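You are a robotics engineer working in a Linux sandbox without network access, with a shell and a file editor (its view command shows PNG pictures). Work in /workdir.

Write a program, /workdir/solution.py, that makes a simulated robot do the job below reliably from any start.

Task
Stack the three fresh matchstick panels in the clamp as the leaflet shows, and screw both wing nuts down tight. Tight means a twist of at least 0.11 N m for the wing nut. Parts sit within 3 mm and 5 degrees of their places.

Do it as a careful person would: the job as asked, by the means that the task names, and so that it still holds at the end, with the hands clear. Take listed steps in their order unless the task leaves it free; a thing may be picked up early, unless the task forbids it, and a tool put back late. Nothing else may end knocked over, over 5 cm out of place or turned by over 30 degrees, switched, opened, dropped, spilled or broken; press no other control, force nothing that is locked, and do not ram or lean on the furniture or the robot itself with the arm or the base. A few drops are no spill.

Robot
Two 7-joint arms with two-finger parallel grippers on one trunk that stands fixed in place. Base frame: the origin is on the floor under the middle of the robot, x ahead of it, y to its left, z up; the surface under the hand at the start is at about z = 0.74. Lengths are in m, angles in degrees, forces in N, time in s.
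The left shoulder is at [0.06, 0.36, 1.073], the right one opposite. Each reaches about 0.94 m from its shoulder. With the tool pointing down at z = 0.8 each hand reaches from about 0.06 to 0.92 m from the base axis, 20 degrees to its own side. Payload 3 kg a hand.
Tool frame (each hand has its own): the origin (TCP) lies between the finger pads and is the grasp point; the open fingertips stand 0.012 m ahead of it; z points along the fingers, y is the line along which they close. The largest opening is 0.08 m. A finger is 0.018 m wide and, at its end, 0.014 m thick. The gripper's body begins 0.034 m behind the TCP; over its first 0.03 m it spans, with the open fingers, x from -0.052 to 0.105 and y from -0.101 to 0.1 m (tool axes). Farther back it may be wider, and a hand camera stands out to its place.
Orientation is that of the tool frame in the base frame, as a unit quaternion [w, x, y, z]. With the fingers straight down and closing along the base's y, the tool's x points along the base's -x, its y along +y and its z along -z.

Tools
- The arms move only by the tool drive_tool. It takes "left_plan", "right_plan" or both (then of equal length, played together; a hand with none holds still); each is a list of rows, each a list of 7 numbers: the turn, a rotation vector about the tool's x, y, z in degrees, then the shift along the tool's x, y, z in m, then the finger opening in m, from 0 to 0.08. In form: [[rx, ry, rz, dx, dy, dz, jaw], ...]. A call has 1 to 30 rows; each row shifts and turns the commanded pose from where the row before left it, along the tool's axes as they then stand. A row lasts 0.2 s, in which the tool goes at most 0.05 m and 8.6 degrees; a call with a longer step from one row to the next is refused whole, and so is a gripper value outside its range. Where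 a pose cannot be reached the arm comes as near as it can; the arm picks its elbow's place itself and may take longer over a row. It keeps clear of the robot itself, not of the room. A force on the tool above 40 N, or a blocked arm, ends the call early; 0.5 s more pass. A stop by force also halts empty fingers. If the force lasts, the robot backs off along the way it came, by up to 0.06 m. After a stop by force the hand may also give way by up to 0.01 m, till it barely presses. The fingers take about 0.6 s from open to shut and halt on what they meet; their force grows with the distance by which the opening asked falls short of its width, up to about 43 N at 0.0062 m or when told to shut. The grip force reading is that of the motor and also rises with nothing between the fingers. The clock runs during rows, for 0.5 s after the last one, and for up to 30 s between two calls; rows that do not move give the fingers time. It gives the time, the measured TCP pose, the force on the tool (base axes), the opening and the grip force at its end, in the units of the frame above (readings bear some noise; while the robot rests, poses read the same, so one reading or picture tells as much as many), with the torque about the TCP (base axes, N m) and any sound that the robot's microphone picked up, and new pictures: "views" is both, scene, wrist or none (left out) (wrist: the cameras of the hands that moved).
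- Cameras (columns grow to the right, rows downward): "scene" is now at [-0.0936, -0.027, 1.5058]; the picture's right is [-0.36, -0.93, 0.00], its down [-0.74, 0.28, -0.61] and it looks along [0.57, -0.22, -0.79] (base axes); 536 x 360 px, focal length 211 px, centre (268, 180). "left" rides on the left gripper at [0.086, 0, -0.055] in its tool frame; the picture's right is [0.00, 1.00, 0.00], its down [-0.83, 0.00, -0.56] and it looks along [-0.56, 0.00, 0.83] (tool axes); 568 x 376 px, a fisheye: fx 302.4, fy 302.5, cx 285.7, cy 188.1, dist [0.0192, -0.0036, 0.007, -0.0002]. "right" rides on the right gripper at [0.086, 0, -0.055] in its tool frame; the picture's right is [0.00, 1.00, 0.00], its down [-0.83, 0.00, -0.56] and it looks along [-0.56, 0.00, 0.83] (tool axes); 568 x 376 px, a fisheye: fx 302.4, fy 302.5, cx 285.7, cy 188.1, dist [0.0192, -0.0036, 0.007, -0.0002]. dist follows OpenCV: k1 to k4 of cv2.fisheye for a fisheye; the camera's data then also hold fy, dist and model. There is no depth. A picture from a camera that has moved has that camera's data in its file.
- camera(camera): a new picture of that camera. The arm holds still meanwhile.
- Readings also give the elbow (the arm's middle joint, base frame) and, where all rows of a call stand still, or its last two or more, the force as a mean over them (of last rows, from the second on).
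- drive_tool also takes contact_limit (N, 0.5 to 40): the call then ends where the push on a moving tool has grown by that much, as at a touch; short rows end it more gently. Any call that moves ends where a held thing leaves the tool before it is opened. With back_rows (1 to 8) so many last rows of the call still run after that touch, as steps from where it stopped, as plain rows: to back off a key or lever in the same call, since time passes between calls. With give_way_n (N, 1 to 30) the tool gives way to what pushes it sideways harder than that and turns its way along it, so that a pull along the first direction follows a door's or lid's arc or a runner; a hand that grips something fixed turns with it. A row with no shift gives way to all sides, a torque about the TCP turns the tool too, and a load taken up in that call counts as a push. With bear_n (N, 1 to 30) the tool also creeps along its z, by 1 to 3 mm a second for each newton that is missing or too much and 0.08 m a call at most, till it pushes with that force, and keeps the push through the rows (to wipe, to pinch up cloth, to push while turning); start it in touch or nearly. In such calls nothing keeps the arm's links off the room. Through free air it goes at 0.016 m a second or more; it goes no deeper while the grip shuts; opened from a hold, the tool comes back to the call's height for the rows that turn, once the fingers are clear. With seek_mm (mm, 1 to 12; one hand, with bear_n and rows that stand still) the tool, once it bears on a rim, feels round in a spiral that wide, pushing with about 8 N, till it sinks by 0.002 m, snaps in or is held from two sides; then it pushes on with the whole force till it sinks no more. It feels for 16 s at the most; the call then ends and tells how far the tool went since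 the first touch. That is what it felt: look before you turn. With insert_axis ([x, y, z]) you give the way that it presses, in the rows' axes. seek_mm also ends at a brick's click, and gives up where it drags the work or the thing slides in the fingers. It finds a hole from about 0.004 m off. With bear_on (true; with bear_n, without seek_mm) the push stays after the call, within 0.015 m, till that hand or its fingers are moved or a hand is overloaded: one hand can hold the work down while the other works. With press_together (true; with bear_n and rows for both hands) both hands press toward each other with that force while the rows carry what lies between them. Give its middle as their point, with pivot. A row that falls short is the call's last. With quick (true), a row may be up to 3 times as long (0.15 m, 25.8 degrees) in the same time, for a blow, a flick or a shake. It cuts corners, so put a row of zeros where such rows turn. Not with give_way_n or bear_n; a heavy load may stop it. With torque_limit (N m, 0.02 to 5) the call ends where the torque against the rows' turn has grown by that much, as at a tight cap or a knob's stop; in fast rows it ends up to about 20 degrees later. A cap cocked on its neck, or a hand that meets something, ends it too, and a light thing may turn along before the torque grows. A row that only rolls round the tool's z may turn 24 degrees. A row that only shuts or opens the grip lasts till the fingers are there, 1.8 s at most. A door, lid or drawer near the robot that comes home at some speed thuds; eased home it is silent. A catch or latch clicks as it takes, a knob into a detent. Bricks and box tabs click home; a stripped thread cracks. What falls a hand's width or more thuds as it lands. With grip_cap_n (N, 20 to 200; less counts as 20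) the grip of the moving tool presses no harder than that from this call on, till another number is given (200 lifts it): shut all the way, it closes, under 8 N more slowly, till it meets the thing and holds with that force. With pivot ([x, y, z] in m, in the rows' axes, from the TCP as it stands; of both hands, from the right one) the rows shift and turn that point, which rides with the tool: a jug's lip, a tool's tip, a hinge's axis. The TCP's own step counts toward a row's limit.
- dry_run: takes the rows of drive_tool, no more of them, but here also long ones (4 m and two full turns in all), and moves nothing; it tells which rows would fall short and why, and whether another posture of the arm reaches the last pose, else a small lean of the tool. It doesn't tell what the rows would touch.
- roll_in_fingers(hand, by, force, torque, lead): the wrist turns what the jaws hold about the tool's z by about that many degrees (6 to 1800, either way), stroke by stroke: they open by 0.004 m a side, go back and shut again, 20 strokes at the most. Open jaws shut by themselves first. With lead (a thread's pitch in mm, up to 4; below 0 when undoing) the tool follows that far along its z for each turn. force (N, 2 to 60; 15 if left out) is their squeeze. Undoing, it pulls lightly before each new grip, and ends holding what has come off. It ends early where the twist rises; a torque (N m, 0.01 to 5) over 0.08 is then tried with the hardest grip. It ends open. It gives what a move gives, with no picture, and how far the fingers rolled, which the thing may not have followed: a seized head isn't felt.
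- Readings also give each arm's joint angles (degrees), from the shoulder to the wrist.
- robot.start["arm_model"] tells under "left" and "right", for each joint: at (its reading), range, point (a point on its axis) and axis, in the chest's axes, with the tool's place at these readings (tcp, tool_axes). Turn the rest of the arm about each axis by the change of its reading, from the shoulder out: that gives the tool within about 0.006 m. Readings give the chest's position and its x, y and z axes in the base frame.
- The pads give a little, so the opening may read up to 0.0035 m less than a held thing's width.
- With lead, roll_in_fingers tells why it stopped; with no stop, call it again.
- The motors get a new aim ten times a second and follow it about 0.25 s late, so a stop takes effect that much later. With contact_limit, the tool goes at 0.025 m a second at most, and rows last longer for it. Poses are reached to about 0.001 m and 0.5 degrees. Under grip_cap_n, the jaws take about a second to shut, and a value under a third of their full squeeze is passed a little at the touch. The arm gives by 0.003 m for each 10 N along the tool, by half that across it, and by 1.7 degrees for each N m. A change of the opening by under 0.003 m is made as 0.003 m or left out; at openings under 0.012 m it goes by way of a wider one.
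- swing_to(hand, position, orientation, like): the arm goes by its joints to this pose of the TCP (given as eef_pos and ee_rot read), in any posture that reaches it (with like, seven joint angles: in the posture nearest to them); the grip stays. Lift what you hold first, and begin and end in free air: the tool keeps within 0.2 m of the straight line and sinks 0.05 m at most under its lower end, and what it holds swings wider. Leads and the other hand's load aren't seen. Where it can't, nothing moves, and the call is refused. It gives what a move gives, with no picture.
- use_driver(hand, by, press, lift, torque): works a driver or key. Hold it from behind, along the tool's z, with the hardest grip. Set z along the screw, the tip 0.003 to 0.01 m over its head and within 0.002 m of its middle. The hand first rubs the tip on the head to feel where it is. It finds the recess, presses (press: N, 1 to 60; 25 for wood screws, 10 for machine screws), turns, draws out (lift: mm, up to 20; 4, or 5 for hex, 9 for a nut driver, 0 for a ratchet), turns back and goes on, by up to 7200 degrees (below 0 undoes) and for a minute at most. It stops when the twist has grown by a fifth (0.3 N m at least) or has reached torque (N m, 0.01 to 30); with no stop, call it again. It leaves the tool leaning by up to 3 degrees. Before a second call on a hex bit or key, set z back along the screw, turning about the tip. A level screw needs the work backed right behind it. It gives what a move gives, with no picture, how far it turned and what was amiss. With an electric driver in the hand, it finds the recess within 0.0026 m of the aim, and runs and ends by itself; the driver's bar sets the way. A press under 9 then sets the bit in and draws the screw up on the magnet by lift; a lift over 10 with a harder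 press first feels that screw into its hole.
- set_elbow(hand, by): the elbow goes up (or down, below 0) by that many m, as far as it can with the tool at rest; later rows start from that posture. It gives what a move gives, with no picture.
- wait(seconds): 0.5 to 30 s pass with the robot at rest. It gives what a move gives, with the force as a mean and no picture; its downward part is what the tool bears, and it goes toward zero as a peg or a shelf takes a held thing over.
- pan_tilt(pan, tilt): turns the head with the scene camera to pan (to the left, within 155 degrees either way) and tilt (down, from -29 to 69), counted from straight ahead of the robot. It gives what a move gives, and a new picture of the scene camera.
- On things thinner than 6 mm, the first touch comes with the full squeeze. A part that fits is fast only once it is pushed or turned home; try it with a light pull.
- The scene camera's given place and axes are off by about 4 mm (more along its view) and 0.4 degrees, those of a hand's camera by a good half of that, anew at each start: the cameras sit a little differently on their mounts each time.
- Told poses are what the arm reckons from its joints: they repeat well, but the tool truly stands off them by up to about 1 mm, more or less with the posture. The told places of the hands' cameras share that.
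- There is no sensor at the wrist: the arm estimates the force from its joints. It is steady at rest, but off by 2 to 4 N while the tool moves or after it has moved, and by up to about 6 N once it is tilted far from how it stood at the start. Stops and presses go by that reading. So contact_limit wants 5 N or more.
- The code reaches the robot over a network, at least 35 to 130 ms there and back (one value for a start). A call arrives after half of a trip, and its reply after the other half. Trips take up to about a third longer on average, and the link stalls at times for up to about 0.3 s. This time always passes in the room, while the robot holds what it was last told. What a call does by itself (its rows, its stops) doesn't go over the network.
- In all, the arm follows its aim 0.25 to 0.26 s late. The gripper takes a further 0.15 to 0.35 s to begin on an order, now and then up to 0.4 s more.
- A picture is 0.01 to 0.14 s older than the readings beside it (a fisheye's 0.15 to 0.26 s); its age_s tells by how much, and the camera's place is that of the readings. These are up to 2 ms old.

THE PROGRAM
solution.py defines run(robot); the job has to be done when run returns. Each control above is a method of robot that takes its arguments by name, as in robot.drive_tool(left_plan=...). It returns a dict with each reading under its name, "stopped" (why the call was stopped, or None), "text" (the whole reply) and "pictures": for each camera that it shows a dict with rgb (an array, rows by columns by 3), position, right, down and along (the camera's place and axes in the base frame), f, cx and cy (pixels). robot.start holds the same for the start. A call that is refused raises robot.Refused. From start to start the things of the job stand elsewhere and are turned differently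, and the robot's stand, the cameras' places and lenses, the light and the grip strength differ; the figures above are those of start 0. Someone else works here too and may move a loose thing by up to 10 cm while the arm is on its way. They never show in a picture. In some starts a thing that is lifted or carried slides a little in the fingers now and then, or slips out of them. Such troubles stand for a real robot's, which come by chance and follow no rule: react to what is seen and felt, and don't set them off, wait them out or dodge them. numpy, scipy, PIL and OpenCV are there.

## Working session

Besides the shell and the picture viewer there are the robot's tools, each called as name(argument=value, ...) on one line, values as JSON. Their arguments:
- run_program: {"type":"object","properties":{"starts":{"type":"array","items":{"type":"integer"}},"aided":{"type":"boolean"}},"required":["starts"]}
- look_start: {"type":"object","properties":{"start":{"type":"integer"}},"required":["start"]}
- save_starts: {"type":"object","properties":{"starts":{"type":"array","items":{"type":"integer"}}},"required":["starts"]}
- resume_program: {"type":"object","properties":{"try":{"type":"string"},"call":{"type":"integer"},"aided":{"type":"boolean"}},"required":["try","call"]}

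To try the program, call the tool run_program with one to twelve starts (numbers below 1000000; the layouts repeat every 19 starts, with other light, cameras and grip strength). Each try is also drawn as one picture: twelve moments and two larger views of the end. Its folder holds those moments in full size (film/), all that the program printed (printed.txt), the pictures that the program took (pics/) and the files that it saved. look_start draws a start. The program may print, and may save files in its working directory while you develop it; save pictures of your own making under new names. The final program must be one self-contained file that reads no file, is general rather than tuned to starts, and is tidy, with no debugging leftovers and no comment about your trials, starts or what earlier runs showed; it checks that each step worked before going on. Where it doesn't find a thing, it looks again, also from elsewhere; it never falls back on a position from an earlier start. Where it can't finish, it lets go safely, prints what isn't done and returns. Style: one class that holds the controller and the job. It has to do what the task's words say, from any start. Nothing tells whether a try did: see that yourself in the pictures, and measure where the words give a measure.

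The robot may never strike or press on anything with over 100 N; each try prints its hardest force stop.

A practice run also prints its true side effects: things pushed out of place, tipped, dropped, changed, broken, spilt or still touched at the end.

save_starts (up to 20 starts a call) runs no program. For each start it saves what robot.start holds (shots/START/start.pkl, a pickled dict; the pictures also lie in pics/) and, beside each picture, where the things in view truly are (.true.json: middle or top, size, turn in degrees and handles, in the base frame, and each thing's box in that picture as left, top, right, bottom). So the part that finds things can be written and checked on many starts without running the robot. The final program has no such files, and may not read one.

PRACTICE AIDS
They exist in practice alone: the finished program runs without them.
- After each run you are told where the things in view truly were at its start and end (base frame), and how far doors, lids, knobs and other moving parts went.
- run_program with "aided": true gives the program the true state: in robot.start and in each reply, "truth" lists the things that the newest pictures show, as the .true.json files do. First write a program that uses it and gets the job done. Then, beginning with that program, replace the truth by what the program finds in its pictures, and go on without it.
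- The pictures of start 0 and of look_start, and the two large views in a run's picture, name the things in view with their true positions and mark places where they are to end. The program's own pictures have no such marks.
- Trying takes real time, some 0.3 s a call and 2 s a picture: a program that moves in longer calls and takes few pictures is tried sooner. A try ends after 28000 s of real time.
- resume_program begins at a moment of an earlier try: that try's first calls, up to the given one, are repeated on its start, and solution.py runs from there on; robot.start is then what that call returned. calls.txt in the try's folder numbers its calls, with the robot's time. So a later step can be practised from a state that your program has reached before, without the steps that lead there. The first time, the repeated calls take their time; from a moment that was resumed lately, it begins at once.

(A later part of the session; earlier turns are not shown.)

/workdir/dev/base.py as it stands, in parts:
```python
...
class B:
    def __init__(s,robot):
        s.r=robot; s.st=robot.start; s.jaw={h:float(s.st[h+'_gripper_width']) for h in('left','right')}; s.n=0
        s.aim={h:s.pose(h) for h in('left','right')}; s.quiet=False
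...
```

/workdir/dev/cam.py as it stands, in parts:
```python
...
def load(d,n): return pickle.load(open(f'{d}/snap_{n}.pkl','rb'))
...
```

```bash
cd /workdir && cat dev/list.py && python dev/list.py | head -150
```

```text
import json,pickle,glob
for s in range(19):
    d=pickle.load(open(f'shots/{s}/start.pkl','rb'))
    T={}
    for c in ['scene','right','left']:
        for t in json.load(open(f'shots/{s}/pics/000_{c}.true.json'))['things']:
            T[(t['name'],tuple(t['centre']))]=t
    print('---',s,d['left_eef_pos'],d['right_eef_pos'],d['head pan, tilt'], d['pictures']['scene']['rgb'].shape, d['pictures']['scene']['f'], d['pictures']['left']['f'])
    for k in sorted(T):
        t=T[k]; print('   ',t['name'],t['centre'],t['size'],t['yaw'],t['tilt'],t['foot_top_z'], {a:b for a,b in t.items() if a not in('name','centre','size','yaw','tilt','foot_top_z','box')} or '')
--- 0 [0.5797, 0.1426, 1.0479] [0.4499, -0.2833, 1.0404] [-20.9, 52.6] (360, 536, 3) 211.3 302.4
    caul [0.444, -0.41, 0.767] [0.176, 0.042, 0.01] -90.0 0 [0.762, 0.772] 
    caul [0.534, -0.41, 0.767] [0.176, 0.042, 0.01] -90.0 0 [0.762, 0.772] 
    clamp beam [0.609, -0.5, 0.761] [0.176, 0.042, 0.018] -89.0 0 [0.752, 0.77] 
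    clamp bed [0.539, -0.17, 0.803] [0.19, 0.096, 0.102] -90.0 0 [0.752, 0.854] 
    clamp kit board [0.524, -0.17, 0.751] [0.84, 0.3, 0.022] -90.0 0 [0.74, 0.762] 
    clamp kit leaflet [0.834, -0.187, 0.873] [0.42, 0.193, 0.265] -84.0 0 [0.74, 1.005] 
    collar [0.636, -0.229, 0.757] [0.022, 0.022, 0.011] 120.0 0 [0.752, 0.763] 
    collar [0.706, -0.312, 0.745] [0.022, 0.022, 0.011] 169.0 180 [0.74, 0.751] 
    fresh panel [0.434, 0.065, 0.766] [0.133, 0.042, 0.008] -90.0 0 [0.762, 0.769] 
    fresh panel [0.524, 0.065, 0.766] [0.133, 0.042, 0.008] -90.0 0 [0.762, 0.769] 
    fresh panel [0.614, 0.065, 0.766] [0.133, 0.042, 0.008] -90.0 0 [0.762, 0.769] 
    wing nut [0.345, -0.172, 0.748] [0.04, 0.018, 0.021] 90.0 125 [0.734, 0.761] 
    wing nut [0.378, -0.234, 0.762] [0.04, 0.018, 0.021] 47.0 0 [0.752, 0.773] 
--- 1 [0.6099, 0.2519, 1.0701] [0.5589, -0.2496, 1.0324] [-14.7, 49.5] (360, 536, 3) 202.7 302.4
    caul [0.494, -0.36, 0.767] [0.176, 0.042, 0.01] -90.0 0 [0.762, 0.772] 
    caul [0.584, -0.36, 0.767] [0.176, 0.042, 0.01] -90.0 0 [0.762, 0.772] 
    clamp beam [0.726, -0.446, 0.761] [0.176, 0.042, 0.018] -135.0 9 [0.74, 0.782] 
    clamp bed [0.589, -0.12, 0.803] [0.19, 0.096, 0.102] -90.0 0 [0.752, 0.854] 
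    clamp kit board [0.574, -0.12, 0.751] [0.84, 0.3, 0.022] -90.0 0 [0.74, 0.762] 
    clamp kit leaflet [0.88, -0.108, 0.873] [0.42, 0.193, 0.265] -86.0 0 [0.74, 1.005] 
    collar [0.509, -0.114, 0.757] [0.022, 0.022, 0.011] 174.0 0 [0.752, 0.763] 
    collar [0.717, -0.086, 0.757] [0.022, 0.022, 0.011] -157.0 0 [0.752, 0.763] 
    fresh panel [0.484, 0.115, 0.766] [0.133, 0.042, 0.008] -90.0 0 [0.762, 0.769] 
    fresh panel [0.574, 0.115, 0.766] [0.133, 0.042, 0.008] -90.0 0 [0.762, 0.769] 
    fresh panel [0.664, 0.115, 0.766] [0.133, 0.042, 0.008] -90.0 0 [0.762, 0.769] 
    wing nut [0.394, -0.142, 0.748] [0.04, 0.018, 0.021] -71.0 90 [0.733, 0.764] 
    wing nut [0.675, -0.189, 0.762] [0.04, 0.018, 0.021] 127.0 0 [0.752, 0.773] 
--- 2 [0.4179, 0.3302, 1.0784] [0.4815, -0.058, 1.0097] [-7.8, 49.5] (360, 536, 3) 268.7 302.4
    caul [0.494, -0.31, 0.767] [0.176, 0.042, 0.01] -90.0 0 [0.762, 0.772] 
    caul [0.584, -0.31, 0.767] [0.176, 0.042, 0.01] -90.0 0 [0.762, 0.772] 
    clamp beam [0.66, -0.303, 0.761] [0.176, 0.042, 0.018] -80.0 0 [0.752, 0.77] 
    clamp bed [0.589, -0.07, 0.803] [0.19, 0.096, 0.102] -90.0 0 [0.752, 0.854] 
    clamp kit board [0.574, -0.07, 0.751] [0.84, 0.3, 0.022] -90.0 0 [0.74, 0.762] 
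    clamp kit leaflet [0.874, -0.053, 0.873] [0.42, 0.193, 0.265] -98.0 0 [0.74, 1.005] 
    collar [0.645, 0.263, 0.757] [0.022, 0.022, 0.011] -14.0 0 [0.752, 0.763] 
    collar [0.687, 0.053, 0.757] [0.022, 0.022, 0.011] -180.0 0 [0.752, 0.763] 
    fresh panel [0.484, 0.165, 0.766] [0.133, 0.042, 0.008] -90.0 0 [0.762, 0.769] 
    fresh panel [0.574, 0.165, 0.766] [0.133, 0.042, 0.008] -90.0 0 [0.762, 0.769] 
    fresh panel [0.664, 0.165, 0.766] [0.133, 0.042, 0.008] -90.0 0 [0.762, 0.769] 
    wing nut [0.439, 0.131, 0.762] [0.04, 0.018, 0.021] -94.0 0 [0.752, 0.773] 
    wing nut [0.675, -0.098, 0.762] [0.04, 0.018, 0.021] -151.0 0 [0.752, 0.773] 
--- 3 [0.6202, 0.1808, 1.0653] [0.6289, -0.27, 1.0625] [-11.5, 52.7] (360, 536, 3) 208.2 302.4
    caul [0.394, -0.41, 0.767] [0.176, 0.042, 0.01] -90.0 0 [0.762, 0.772] 
    caul [0.484, -0.41, 0.767] [0.176, 0.042, 0.01] -90.0 0 [0.762, 0.772] 
    clamp beam [0.609, -0.502, 0.761] [0.176, 0.042, 0.018] -173.0 0 [0.752, 0.77] 
    clamp bed [0.489, -0.17, 0.803] [0.19, 0.096, 0.102] -90.0 0 [0.752, 0.854] 
    clamp kit board [0.474, -0.17, 0.751] [0.84, 0.3, 0.022] -90.0 0 [0.74, 0.762] 
    clamp kit leaflet [0.759, -0.101, 0.873] [0.42, 0.193, 0.265] -92.0 0 [0.74, 1.005] 
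    collar [0.399, -0.218, 0.757] [0.022, 0.022, 0.011] -88.0 0 [0.752, 0.763] 
    collar [0.586, -0.119, 0.757] [0.022, 0.022, 0.011] -67.0 0 [0.752, 0.763] 
    fresh panel [0.384, 0.065, 0.766] [0.133, 0.042, 0.008] -90.0 0 [0.762, 0.769] 
    fresh panel [0.474, 0.065, 0.766] [0.133, 0.042, 0.008] -90.0 0 [0.762, 0.769] 
    fresh panel [0.564, 0.065, 0.766] [0.133, 0.042, 0.008] -90.0 0 [0.762, 0.769] 
    wing nut [0.438, -0.035, 0.762] [0.04, 0.018, 0.021] 130.0 0 [0.752, 0.773] 
    wing nut [0.595, -0.04, 0.762] [0.04, 0.018, 0.021] -31.0 0 [0.752, 0.773] 
--- 4 [0.5025, 0.1383, 0.996] [0.5708, -0.327, 1.0984] [-35.1, 59.4] (360, 536, 3) 201.2 302.4
    caul [0.494, -0.46, 0.767] [0.176, 0.042, 0.01] -90.0 0 [0.762, 0.772] 
    caul [0.584, -0.46, 0.767] [0.176, 0.042, 0.01] -90.0 0 [0.762, 0.772] 
    clamp beam [0.685, -0.354, 0.761] [0.176, 0.042, 0.018] -82.0 0 [0.752, 0.77] 
    clamp bed [0.589, -0.22, 0.803] [0.19, 0.096, 0.102] -90.0 0 [0.752, 0.854] 
    clamp kit board [0.574, -0.22, 0.751] [0.84, 0.3, 0.022] -90.0 0 [0.74, 0.762] 
    collar [0.428, -0.248, 0.757] [0.022, 0.022, 0.011] -84.0 0 [0.752, 0.763] 
    collar [0.484, -0.096, 0.757] [0.022, 0.022, 0.011] -171.0 0 [0.752, 0.763] 
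    fresh panel [0.484, 0.015, 0.766] [0.133, 0.042, 0.008] -90.0 0 [0.762, 0.769] 
    fresh panel [0.574, 0.015, 0.766] [0.133, 0.042, 0.008] -90.0 0 [0.762, 0.769] 
    fresh panel [0.664, 0.015, 0.766] [0.133, 0.042, 0.008] -90.0 0 [0.762, 0.769] 
    wing nut [0.439, -0.346, 0.762] [0.04, 0.018, 0.021] -61.0 0 [0.752, 0.773] 
    wing nut [0.692, -0.154, 0.762] [0.04, 0.018, 0.021] -24.0 0 [0.752, 0.773] 
--- 5 [0.5728, 0.366, 1.0292] [0.6482, -0.1728, 1.0074] [-3.6, 53.8] (360, 536, 3) 227.9 302.4
    caul [0.394, -0.31, 0.767] [0.176, 0.042, 0.01] -90.0 0 [0.762, 0.772] 
    caul [0.484, -0.31, 0.767] [0.176, 0.042, 0.01] -90.0 0 [0.762, 0.772] 
    clamp beam [0.567, -0.396, 0.761] [0.176, 0.042, 0.018] -75.0 0 [0.752, 0.77] 
    clamp bed [0.489, -0.07, 0.803] [0.19, 0.096, 0.102] -90.0 0 [0.752, 0.854] 
    clamp kit board [0.474, -0.07, 0.751] [0.84, 0.3, 0.022] -90.0 0 [0.74, 0.762] 
    clamp kit leaflet [0.789, -0.06, 0.873] [0.42, 0.193, 0.265] -103.0 0 [0.74, 1.005] 
    collar [0.367, -0.017, 0.757] [0.022, 0.022, 0.011] 69.0 0 [0.752, 0.763] 
    collar [0.577, 0.053, 0.757] [0.022, 0.022, 0.011] 157.0 0 [0.752, 0.763] 
    fresh panel [0.384, 0.165, 0.766] [0.133, 0.042, 0.008] -90.0 0 [0.762, 0.769] 
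    fresh panel [0.474, 0.165, 0.766] [0.133, 0.042, 0.008] -90.0 0 [0.762, 0.769] 
    fresh panel [0.564, 0.165, 0.766] [0.133, 0.042, 0.008] -90.0 0 [0.762, 0.769] 
    wing nut [0.329, 0.105, 0.762] [0.04, 0.018, 0.021] 60.0 0 [0.752, 0.773] 
    wing nut [0.347, -0.103, 0.762] [0.04, 0.018, 0.021] 107.0 0 [0.752, 0.773] 
--- 6 [0.6155, 0.2913, 1.0364] [0.6125, -0.2003, 1.0361] [-3.0, 50.3] (360, 536, 3) 262.8 302.4
    caul [0.494, -0.31, 0.767] [0.176, 0.042, 0.01] -90.0 0 [0.762, 0.772] 
    caul [0.584, -0.31, 0.767] [0.176, 0.042, 0.01] -90.0 0 [0.762, 0.772] 
    clamp beam [0.739, -0.323, 0.759] [0.176, 0.042, 0.018] 179.0 7 [0.74, 0.779] 
    clamp bed [0.589, -0.07, 0.803] [0.19, 0.096, 0.102] -90.0 0 [0.752, 0.854] 
    clamp kit board [0.574, -0.07, 0.751] [0.84, 0.3, 0.022] -90.0 0 [0.74, 0.762] 
    clamp kit leaflet [0.886, -0.055, 0.873] [0.42, 0.193, 0.265] -97.0 0 [0.74, 1.005] 
    collar [0.512, -0.136, 0.757] [0.022, 0.022, 0.011] 102.0 0 [0.752, 0.763] 
    collar [0.75, -0.187, 0.745] [0.022, 0.022, 0.011] 34.0 180 [0.74, 0.751] 
    fresh panel [0.484, 0.165, 0.766] [0.133, 0.042, 0.008] -90.0 0 [0.762, 0.769] 
    fresh panel [0.574, 0.165, 0.766] [0.133, 0.042, 0.008] -90.0 0 [0.762, 0.769] 
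    fresh panel [0.664, 0.165, 0.766] [0.133, 0.042, 0.008] -90.0 0 [0.762, 0.769] 
    wing nut [0.398, -0.028, 0.748] [0.04, 0.018, 0.021] -84.0 90 [0.733, 0.764] 
    wing nut [0.68, -0.072, 0.762] [0.04, 0.018, 0.021] -116.0 0 [0.752, 0.773] 
--- 7 [0.4621, 0.2772, 1.0581] [0.4803, -0.067, 1.0417] [-4.9, 50.5] (360, 536, 3) 265.8 302.4
    caul [0.494, -0.31, 0.767] [0.176, 0.042, 0.01] -90.0 0 [0.762, 0.772] 
    caul [0.584, -0.31, 0.767] [0.176, 0.042, 0.01] -90.0 0 [0.762, 0.772] 
    clamp beam [0.674, -0.31, 0.761] [0.176, 0.042, 0.018] -90.0 0 [0.752, 0.77] 
    clamp bed [0.589, -0.07, 0.803] [0.19, 0.096, 0.102] -90.0 0 [0.752, 0.854] 
    clamp kit board [0.574, -0.07, 0.751] [0.84, 0.3, 0.022] -90.0 0 [0.74, 0.762] 
    clamp kit leaflet [0.867, -0.008, 0.873] [0.42, 0.193, 0.265] -85.0 0 [0.74, 1.005] 
    collar [0.404, 0.206, 0.745] [0.022, 0.022, 0.011] -158.0 180 [0.74, 0.751] 
    collar [0.678, 0.016, 0.757] [0.022, 0.022, 0.011] 33.0 0 [0.752, 0.763] 
    fresh panel [0.484, 0.165, 0.766] [0.133, 0.042, 0.008] -90.0 0 [0.762, 0.769] 
    fresh panel [0.574, 0.165, 0.766] [0.133, 0.042, 0.008] -90.0 0 [0.762, 0.769] 
    fresh panel [0.664, 0.165, 0.766] [0.133, 0.042, 0.008] -90.0 0 [0.762, 0.769] 
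    wing nut [0.499, -0.028, 0.762] [0.04, 0.018, 0.021] 161.0 0 [0.752, 0.773] 
    wing nut [0.683, -0.039, 0.762] [0.04, 0.018, 0.021] -155.0 0 [0.752, 0.773] 
--- 8 [0.5242, 0.2593, 1.0231] [0.6303, -0.2069, 1.1042] [-2.8, 54.1] (360, 536, 3) 268.3 302.4
    caul [0.394, -0.31, 0.767] [0.176, 0.042, 0.01] -90.0 0 [0.762, 0.772] 
    caul [0.484, -0.31, 0.767] [0.176, 0.042, 0.01] -90.0 0 [0.762, 0.772] 
    clamp beam [0.574, -0.31, 0.761] [0.176, 0.042, 0.018] -90.0 0 [0.752, 0.77] 
    clamp bed [0.489, -0.07, 0.803] [0.19, 0.096, 0.102] -90.0 0 [0.752, 0.854] 
    clamp kit board [0.474, -0.07, 0.751] [0.84, 0.3, 0.022] -90.0 0 [0.74, 0.762] 
    clamp kit leaflet [0.779, -0.101, 0.873] [0.42, 0.193, 0.265] -84.0 0 [0.74, 1.005] 
    collar [0.328, -0.12, 0.757] [0.022, 0.022, 0.011] 154.0 0 [0.752, 0.763] 
    collar [0.613, 0.015, 0.757] [0.022, 0.022, 0.011] -95.0 0 [0.752, 0.763] 
    fresh panel [0.384, 0.165, 0.766] [0.133, 0.042, 0.008] -90.0 0 [0.762, 0.769] 
    fresh panel [0.474, 0.165, 0.766] [0.133, 0.042, 0.008] -90.0 0 [0.762, 0.769] 
    fresh panel [0.564, 0.165, 0.766] [0.133, 0.042, 0.008] -90.0 0 [0.762, 0.769] 
    wing nut [0.387, -0.035, 0.762] [0.04, 0.018, 0.021] 132.0 0 [0.752, 0.773] 
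    wing nut [0.435, 0.059, 0.762] [0.04, 0.018, 0.021] 121.0 0 [0.752, 0.773] 
--- 9 [0.5711, 0.1507, 1.0269] [0.4636, -0.2512, 1.0373] [-18.0, 54.0] (360, 536, 3) 223.9 302.4
    caul [0.394, -0.41, 0.767] [0.176, 0.042, 0.01] -90.0 0 [0.762, 0.772] 
    caul [0.484, -0.41, 0.767] [0.176, 0.042, 0.01] -90.0 0 [0.762, 0.772] 
    clamp beam [0.582, -0.11, 0.761] [0.176, 0.042, 0.018] 93.0 0 [0.752, 0.77] 
    clamp bed [0.489, -0.17, 0.803] [0.19, 0.096, 0.102] -90.0 0 [0.752, 0.854] 
    clamp kit board [0.474, -0.17, 0.751] [0.84, 0.3, 0.022] -90.0 0 [0.74, 0.762] 
    clamp kit leaflet [0.776, -0.095, 0.873] [0.42, 0.193, 0.265] -101.0 0 [0.74, 1.005] 
    collar [0.341, -0.283, 0.757] [0.022, 0.022, 0.011] 25.0 0 [0.752, 0.763] 
    collar [0.428, -0.026, 0.757] [0.022, 0.022, 0.011] -84.0 0 [0.752, 0.763] 
    fresh panel [0.384, 0.065, 0.766] [0.133, 0.042, 0.008] -90.0 0 [0.762, 0.769] 
    fresh panel [0.474, 0.065, 0.766] [0.133, 0.042, 0.008] -90.0 0 [0.762, 0.769] 
    fresh panel [0.564, 0.065, 0.766] [0.133, 0.042, 0.008] -90.0 0 [0.762, 0.769] 
    wing nut [0.305, -0.169, 0.748] [0.04, 0.018, 0.021] 70.0 90 [0.733, 0.764] 
    wing nut [0.554, -0.315, 0.762] [0.04, 0.018, 0.021] -85.0 0 [0.752, 0.773] 
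--- 10 [0.5783, 0.2098, 1.0074] [0.5868, -0.3034, 1.0515] [-7.7, 54.5] (360, 536, 3) 207.9 302.4
    caul [0.394, -0.36, 0.767] [0.176, 0.042, 0.01] -90.0 0 [0.762, 0.772] 
    caul [0.484, -0.36, 0.767] [0.176, 0.042, 0.01] -90.0 0 [0.762, 0.772] 
    clamp beam [0.574, -0.36, 0.761] [0.176, 0.042, 0.018] -90.0 0 [0.752, 0.77] 
    clamp bed [0.489, -0.12, 0.803] [0.19, 0.096, 0.102] -90.0 0 [0.752, 0.854] 
    clamp kit board [0.474, -0.12, 0.751] [0.84, 0.3, 0.022] -90.0 0 [0.74, 0.762] 
    clamp kit leaflet [0.788, -0.1, 0.873] [0.42, 0.193, 0.265] -96.0 0 [0.74, 1.005] 
    collar [0.328, -0.053, 0.757] [0.022, 0.022, 0.011] 142.0 0 [0.752, 0.763] 
    collar [0.584, -0.053, 0.757] [0.022, 0.022, 0.011] 64.0 0 [0.752, 0.763] 
    fresh panel [0.384, 0.115, 0.766] [0.133, 0.042, 0.008] -90.0 0 [0.762, 0.769] 
    fresh panel [0.474, 0.115, 0.766] [0.133, 0.042, 0.008] -90.0 0 [0.762, 0.769] 
```

```bash
cd /workdir && python dev/list.py | tail -n +150 | grep -v -E "panel|caul|board"; sed -i "s/float(s.st\[h+'_gripper_width'\])/min(0.08,float(s.st[h+'_gripper_width']))/" dev/base.py && cat dev/base.py dev/e10.py > solution.py; python - <<'E'
import pickle
d=pickle.load(open('runs/014_start0/data.pkl','rb'))
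print(d['start'].keys())
v=d['views'][0]
print({k:(x if k!='rgb' else x.shape) for k,x in v['pic'].items()})
print(v['truth'][:3])
print(d['start']['arm_model'])
print(d['start']['text'])
E
```

```text
    wing nut [0.294, -0.209, 0.748] [0.04, 0.018, 0.021] 84.0 90 [0.733, 0.764] 
    wing nut [0.594, -0.239, 0.762] [0.04, 0.018, 0.021] 41.0 0 [0.752, 0.773] 
--- 11 [0.4837, 0.0427, 1.0433] [0.4811, -0.337, 1.0716] [-18.4, 52.3] (360, 536, 3) 255.9 302.4
    clamp beam [0.572, -0.439, 0.761] [0.176, 0.042, 0.018] -105.0 0 [0.752, 0.77] 
    clamp bed [0.489, -0.22, 0.803] [0.19, 0.096, 0.102] -90.0 0 [0.752, 0.854] 
    clamp kit leaflet [0.767, -0.203, 0.873] [0.42, 0.193, 0.265] -96.0 0 [0.74, 1.005] 
    collar [0.348, -0.254, 0.757] [0.022, 0.022, 0.011] -40.0 0 [0.752, 0.763] 
    collar [0.405, -0.295, 0.757] [0.022, 0.022, 0.011] -7.0 0 [0.752, 0.763] 
    wing nut [0.311, -0.417, 0.75] [0.04, 0.018, 0.021] 67.0 0 [0.74, 0.761] 
    wing nut [0.333, -0.134, 0.762] [0.04, 0.018, 0.021] -36.0 0 [0.752, 0.773] 
--- 12 [0.5516, 0.2453, 0.9969] [0.4639, -0.2596, 1.002] [-13.1, 52.5] (360, 536, 3) 208.5 302.4
    clamp beam [0.605, -0.466, 0.761] [0.176, 0.042, 0.018] 93.0 0 [0.752, 0.77] 
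    clamp bed [0.539, -0.17, 0.803] [0.19, 0.096, 0.102] -90.0 0 [0.752, 0.854] 
    clamp kit leaflet [0.827, -0.185, 0.873] [0.42, 0.193, 0.265] -83.0 0 [0.74, 1.005] 
    collar [0.355, -0.344, 0.745] [0.022, 0.022, 0.011] 3.0 0 [0.74, 0.751] 
    collar [0.654, -0.178, 0.757] [0.022, 0.022, 0.011] -99.0 0 [0.752, 0.763] 
    wing nut [0.359, -0.104, 0.753] [0.04, 0.018, 0.021] -151.0 19 [0.736, 0.77] 
    wing nut [0.38, -0.281, 0.762] [0.04, 0.018, 0.021] -174.0 0 [0.752, 0.773] 
--- 13 [0.5128, 0.3748, 1.0527] [0.6462, -0.2043, 0.9965] [-1.9, 49.9] (360, 536, 3) 251.0 302.4
    clamp beam [0.674, -0.31, 0.761] [0.176, 0.042, 0.018] -90.0 0 [0.752, 0.77] 
    clamp bed [0.589, -0.07, 0.803] [0.19, 0.096, 0.102] -90.0 0 [0.752, 0.854] 
    clamp kit leaflet [0.877, -0.059, 0.873] [0.42, 0.193, 0.265] -91.0 0 [0.74, 1.005] 
    collar [0.437, -0.26, 0.757] [0.022, 0.022, 0.011] 133.0 0 [0.752, 0.763] 
    collar [0.747, 0.216, 0.745] [0.022, 0.022, 0.011] -74.0 180 [0.74, 0.751] 
    wing nut [0.438, -0.214, 0.762] [0.04, 0.018, 0.021] -4.0 0 [0.752, 0.773] 
    wing nut [0.494, -0.016, 0.762] [0.04, 0.018, 0.021] -3.0 0 [0.752, 0.773] 
--- 14 [0.547, 0.2333, 0.9977] [0.5989, -0.2011, 1.0736] [-15.8, 53.5] (360, 536, 3) 257.3 302.4
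    clamp beam [0.629, -0.416, 0.76] [0.176, 0.042, 0.018] -8.0 7 [0.74, 0.781] 
    clamp bed [0.489, -0.12, 0.803] [0.19, 0.096, 0.102] -90.0 0 [0.752, 0.854] 
    clamp kit leaflet [0.782, -0.12, 0.873] [0.42, 0.193, 0.265] -100.0 0 [0.74, 1.005] 
    collar [0.312, 0.157, 0.745] [0.022, 0.022, 0.011] -47.0 0 [0.74, 0.751] 
    collar [0.609, -0.11, 0.757] [0.022, 0.022, 0.011] 137.0 0 [0.752, 0.763] 
    wing nut [0.588, -0.181, 0.762] [0.04, 0.018, 0.021] -2.0 0 [0.752, 0.773] 
    wing nut [0.61, -0.053, 0.762] [0.04, 0.018, 0.021] 130.0 0 [0.752, 0.773] 
--- 15 [0.5287, 0.1359, 1.0419] [0.5078, -0.2368, 1.0571] [-10.5, 50.5] (360, 536, 3) 251.2 302.4
    clamp beam [0.708, -0.446, 0.761] [0.176, 0.042, 0.018] -60.0 0 [0.752, 0.77] 
    clamp bed [0.589, -0.12, 0.803] [0.19, 0.096, 0.102] -90.0 0 [0.752, 0.854] 
    clamp kit leaflet [0.861, -0.088, 0.873] [0.42, 0.193, 0.265] -86.0 0 [0.74, 1.005] 
    collar [0.402, -0.181, 0.745] [0.022, 0.022, 0.011] -23.0 0 [0.74, 0.751] 
    collar [0.476, -0.205, 0.757] [0.022, 0.022, 0.011] 101.0 0 [0.752, 0.763] 
    wing nut [0.431, -0.314, 0.762] [0.04, 0.018, 0.021] -32.0 0 [0.752, 0.773] 
    wing nut [0.672, -0.03, 0.762] [0.04, 0.018, 0.021] -105.0 0 [0.752, 0.773] 
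--- 16 [0.477, 0.1932, 1.0175] [0.478, -0.1873, 1.079] [-2.3, 49.1] (360, 536, 3) 219.7 302.4
    clamp beam [0.674, -0.31, 0.761] [0.176, 0.042, 0.018] -90.0 0 [0.752, 0.77] 
    clamp bed [0.589, -0.07, 0.803] [0.19, 0.096, 0.102] -90.0 0 [0.752, 0.854] 
    collar [0.45, -0.026, 0.757] [0.022, 0.022, 0.011] -153.0 0 [0.752, 0.763] 
    collar [0.696, -0.104, 0.757] [0.022, 0.022, 0.011] 104.0 0 [0.752, 0.763] 
    wing nut [0.438, -0.278, 0.762] [0.04, 0.018, 0.021] 80.0 0 [0.752, 0.773] 
    wing nut [0.454, 0.04, 0.762] [0.04, 0.018, 0.021] -4.0 0 [0.752, 0.773] 
--- 17 [0.5458, 0.1128, 1.0326] [0.4915, -0.3346, 0.9958] [-18.1, 51.2] (360, 536, 3) 203.3 302.4
    clamp beam [0.597, -0.463, 0.761] [0.176, 0.042, 0.018] -105.0 0 [0.752, 0.77] 
    clamp bed [0.489, -0.22, 0.803] [0.19, 0.096, 0.102] -90.0 0 [0.752, 0.854] 
    clamp kit leaflet [0.772, -0.237, 0.873] [0.42, 0.193, 0.265] -94.0 0 [0.74, 1.005] 
    collar [0.312, -0.325, 0.745] [0.022, 0.022, 0.011] 168.0 0 [0.74, 0.751] 
    collar [0.568, -0.324, 0.757] [0.022, 0.022, 0.011] -18.0 0 [0.752, 0.763] 
    wing nut [0.352, -0.211, 0.762] [0.04, 0.018, 0.021] 38.0 0 [0.752, 0.773] 
    wing nut [0.394, -0.121, 0.762] [0.04, 0.018, 0.021] 59.0 0 [0.752, 0.773] 
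--- 18 [0.5625, 0.2972, 1.0267] [0.5892, -0.1597, 1.0056] [-2.4, 53.0] (360, 536, 3) 261.7 302.4
    clamp beam [0.598, 0.002, 0.761] [0.176, 0.042, 0.018] 80.0 0 [0.752, 0.77] 
    clamp bed [0.489, -0.02, 0.803] [0.19, 0.096, 0.102] -90.0 0 [0.752, 0.854] 
    clamp kit leaflet [0.78, 0.011, 0.873] [0.42, 0.193, 0.265] -85.0 0 [0.74, 1.005] 
    collar [0.353, 0.022, 0.757] [0.022, 0.022, 0.011] -42.0 0 [0.752, 0.763] 
    collar [0.401, -0.055, 0.757] [0.022, 0.022, 0.011] 90.0 0 [0.752, 0.763] 
    wing nut [0.546, -0.327, 0.762] [0.04, 0.018, 0.021] -131.0 0 [0.752, 0.773] 
    wing nut [0.562, -0.227, 0.762] [0.04, 0.018, 0.021] -111.0 0 [0.752, 0.773] 
dict_keys(['stopped', 'text', 'clock', 'left_eef_pos', 'left_ee_rot', 'left_wrist_force', 'left_torque', 'left_gripper_width', 'left_finger_force', 'left_joint angles', 'left_elbow', 'right_eef_pos', 'right_ee_rot', 'right_wrist_force', 'right_torque', 'right_gripper_width', 'right_finger_force', 'right_joint angles', 'right_elbow', 'chest position', 'chest axes', 'head pan, tilt', 'truth', 'pictures', 'arm_model'])
{'position': array([ 0.4091, -0.4686,  1.1092]), 'right': array([ 3.e-04,  1.e+00, -2.e-04]), 'down': array([ 9.840e-01, -3.000e-04,  1.778e-01]), 'along': array([ 1.778e-01, -2.000e-04, -9.840e-01]), 'f': 302.4, 'cx': 285.7, 'cy': 188.1, 'fy': 302.5, 'dist': array([ 0.0192, -0.0036,  0.007 , -0.0002]), 'model': 'fisheye', 'age_s': 0.232, 'rgb': (376, 568, 3)}
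[{'name': 'fresh panel', 'centre': [0.614, 0.065, 0.766], 'size': [0.133, 0.042, 0.008], 'yaw': -90.0, 'tilt': 0, 'foot_top_z': [0.762, 0.769]}, {'name': 'caul', 'centre': [0.534, -0.41, 0.767], 'size': [0.176, 0.042, 0.01], 'yaw': -90.0, 'tilt': 0, 'foot_top_z': [0.762, 0.772]}, {'name': 'fresh panel', 'centre': [0.524, 0.065, 0.766], 'size': [0.133, 0.042, 0.008], 'yaw': -90.0, 'tilt': 0, 'foot_top_z': [0.762, 0.769]}]
{'left': {'at': [18.06, 3.95, 4.75, 117.14, -0.36, 58.93, 23.04], 'range': [[-164.0, 164.0], [-99.0, 99.0], [-164.0, 164.0], [6.0, 174.0], [-164.0, 164.0], [-33.0, 179.0], [-209.0, 119.0]], 'point': [[0.06, 0.36, 0.0], [0.06, 0.36, 0.0], [0.0807, 0.3532, 0.3152], [0.1566, 0.3213, 0.3096], [0.4987, 0.1767, 0.182], [0.4987, 0.1767, 0.182], [0.5797, 0.1423, 0.075]], 'axis': [[0.0, 0.0, -1.0], [0.31, 0.9507, 0.0], [-0.0655, 0.0214, -0.9976], [0.3875, 0.9219, -0.0057], [-0.7884, 0.3346, 0.5162], [0.3905, 0.9206, -0.0003], [0.0001, 0.0003, 1.0]], 'slides': [False, False, False, False, False, False, False], 'tcp': [0.5797, 0.1423, -0.025], 'tool_axes': [[-1.0, -0.001, 0.0001], [-0.001, 1.0, -0.0003], [-0.0001, -0.0003, -1.0]]}, 'right': {'at': [5.35, -24.44, 5.62, 148.49, 2.78, 55.79, 8.85], 'range': [[-164.0, 164.0], [-99.0, 99.0], [-164.0, 164.0], [6.0, 174.0], [-164.0, 164.0], [-33.0, 179.0], [-209.0, 119.0]], 'point': [[0.06, -0.36, 0.0], [0.06, -0.36, 0.0], [-0.0702, -0.3722, 0.2877], [0.0035, -0.3572, 0.3217], [0.3626, -0.2969, 0.1744], [0.3626, -0.2969, 0.1744], [0.4497, -0.2833, 0.0675]], 'axis': [[0.0, 0.0, 1.0], [-0.0933, 0.9956, 0.0], [-0.4119, -0.0386, 0.9104], [-0.1816, 0.9825, -0.0405], [0.8178, 0.128, -0.5611], [-0.1549, 0.9879, -0.0003], [0.0014, -0.0001, -1.0]], 'slides': [False, False, False, False, False, False, False], 'tcp': [0.4498, -0.2833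, -0.0325], 'tool_axes': [[-1.0, -0.001, -0.0014], [-0.001, 1.0, -0.0001], [0.0014, -0.0001, -1.0]]}}
clock: 0.0
left_eef_pos: [0.5797, 0.1426, 1.0479]
left_ee_rot: [0.0, -0.001, 1.0, 0.0]
left_wrist_force: [0.0, 0.0, 0.0]
left_torque: [0.0, 0.0, 0.0]
left_gripper_width: 0.08
left_finger_force: 0.0
left_joint angles: [18.1, 4.0, 4.7, 117.1, -0.4, 58.9, 23.0]
left_elbow: [0.156, 0.321, 1.3831]
right_eef_pos: [0.4499, -0.2833, 1.0404]
right_ee_rot: [0.001, -0.001, 1.0, 0.0]
right_wrist_force: [0.0, 0.0, 0.0]
right_torque: [0.0, 0.0, 0.0]
right_gripper_width: 0.08
right_finger_force: 0.1
right_joint angles: [5.4, -24.4, 5.6, 148.5, 2.8, 55.8, 8.9]
right_elbow: [0.004, -0.357, 1.395]
chest position: [-0.0001, -0.0001, 1.073]
chest axes: [[1.0, 0.0004, 0.0], [-0.0004, 1.0, 0.0], [0.0, 0.0, 1.0]]
head pan, tilt: [-20.9, 52.6]
```

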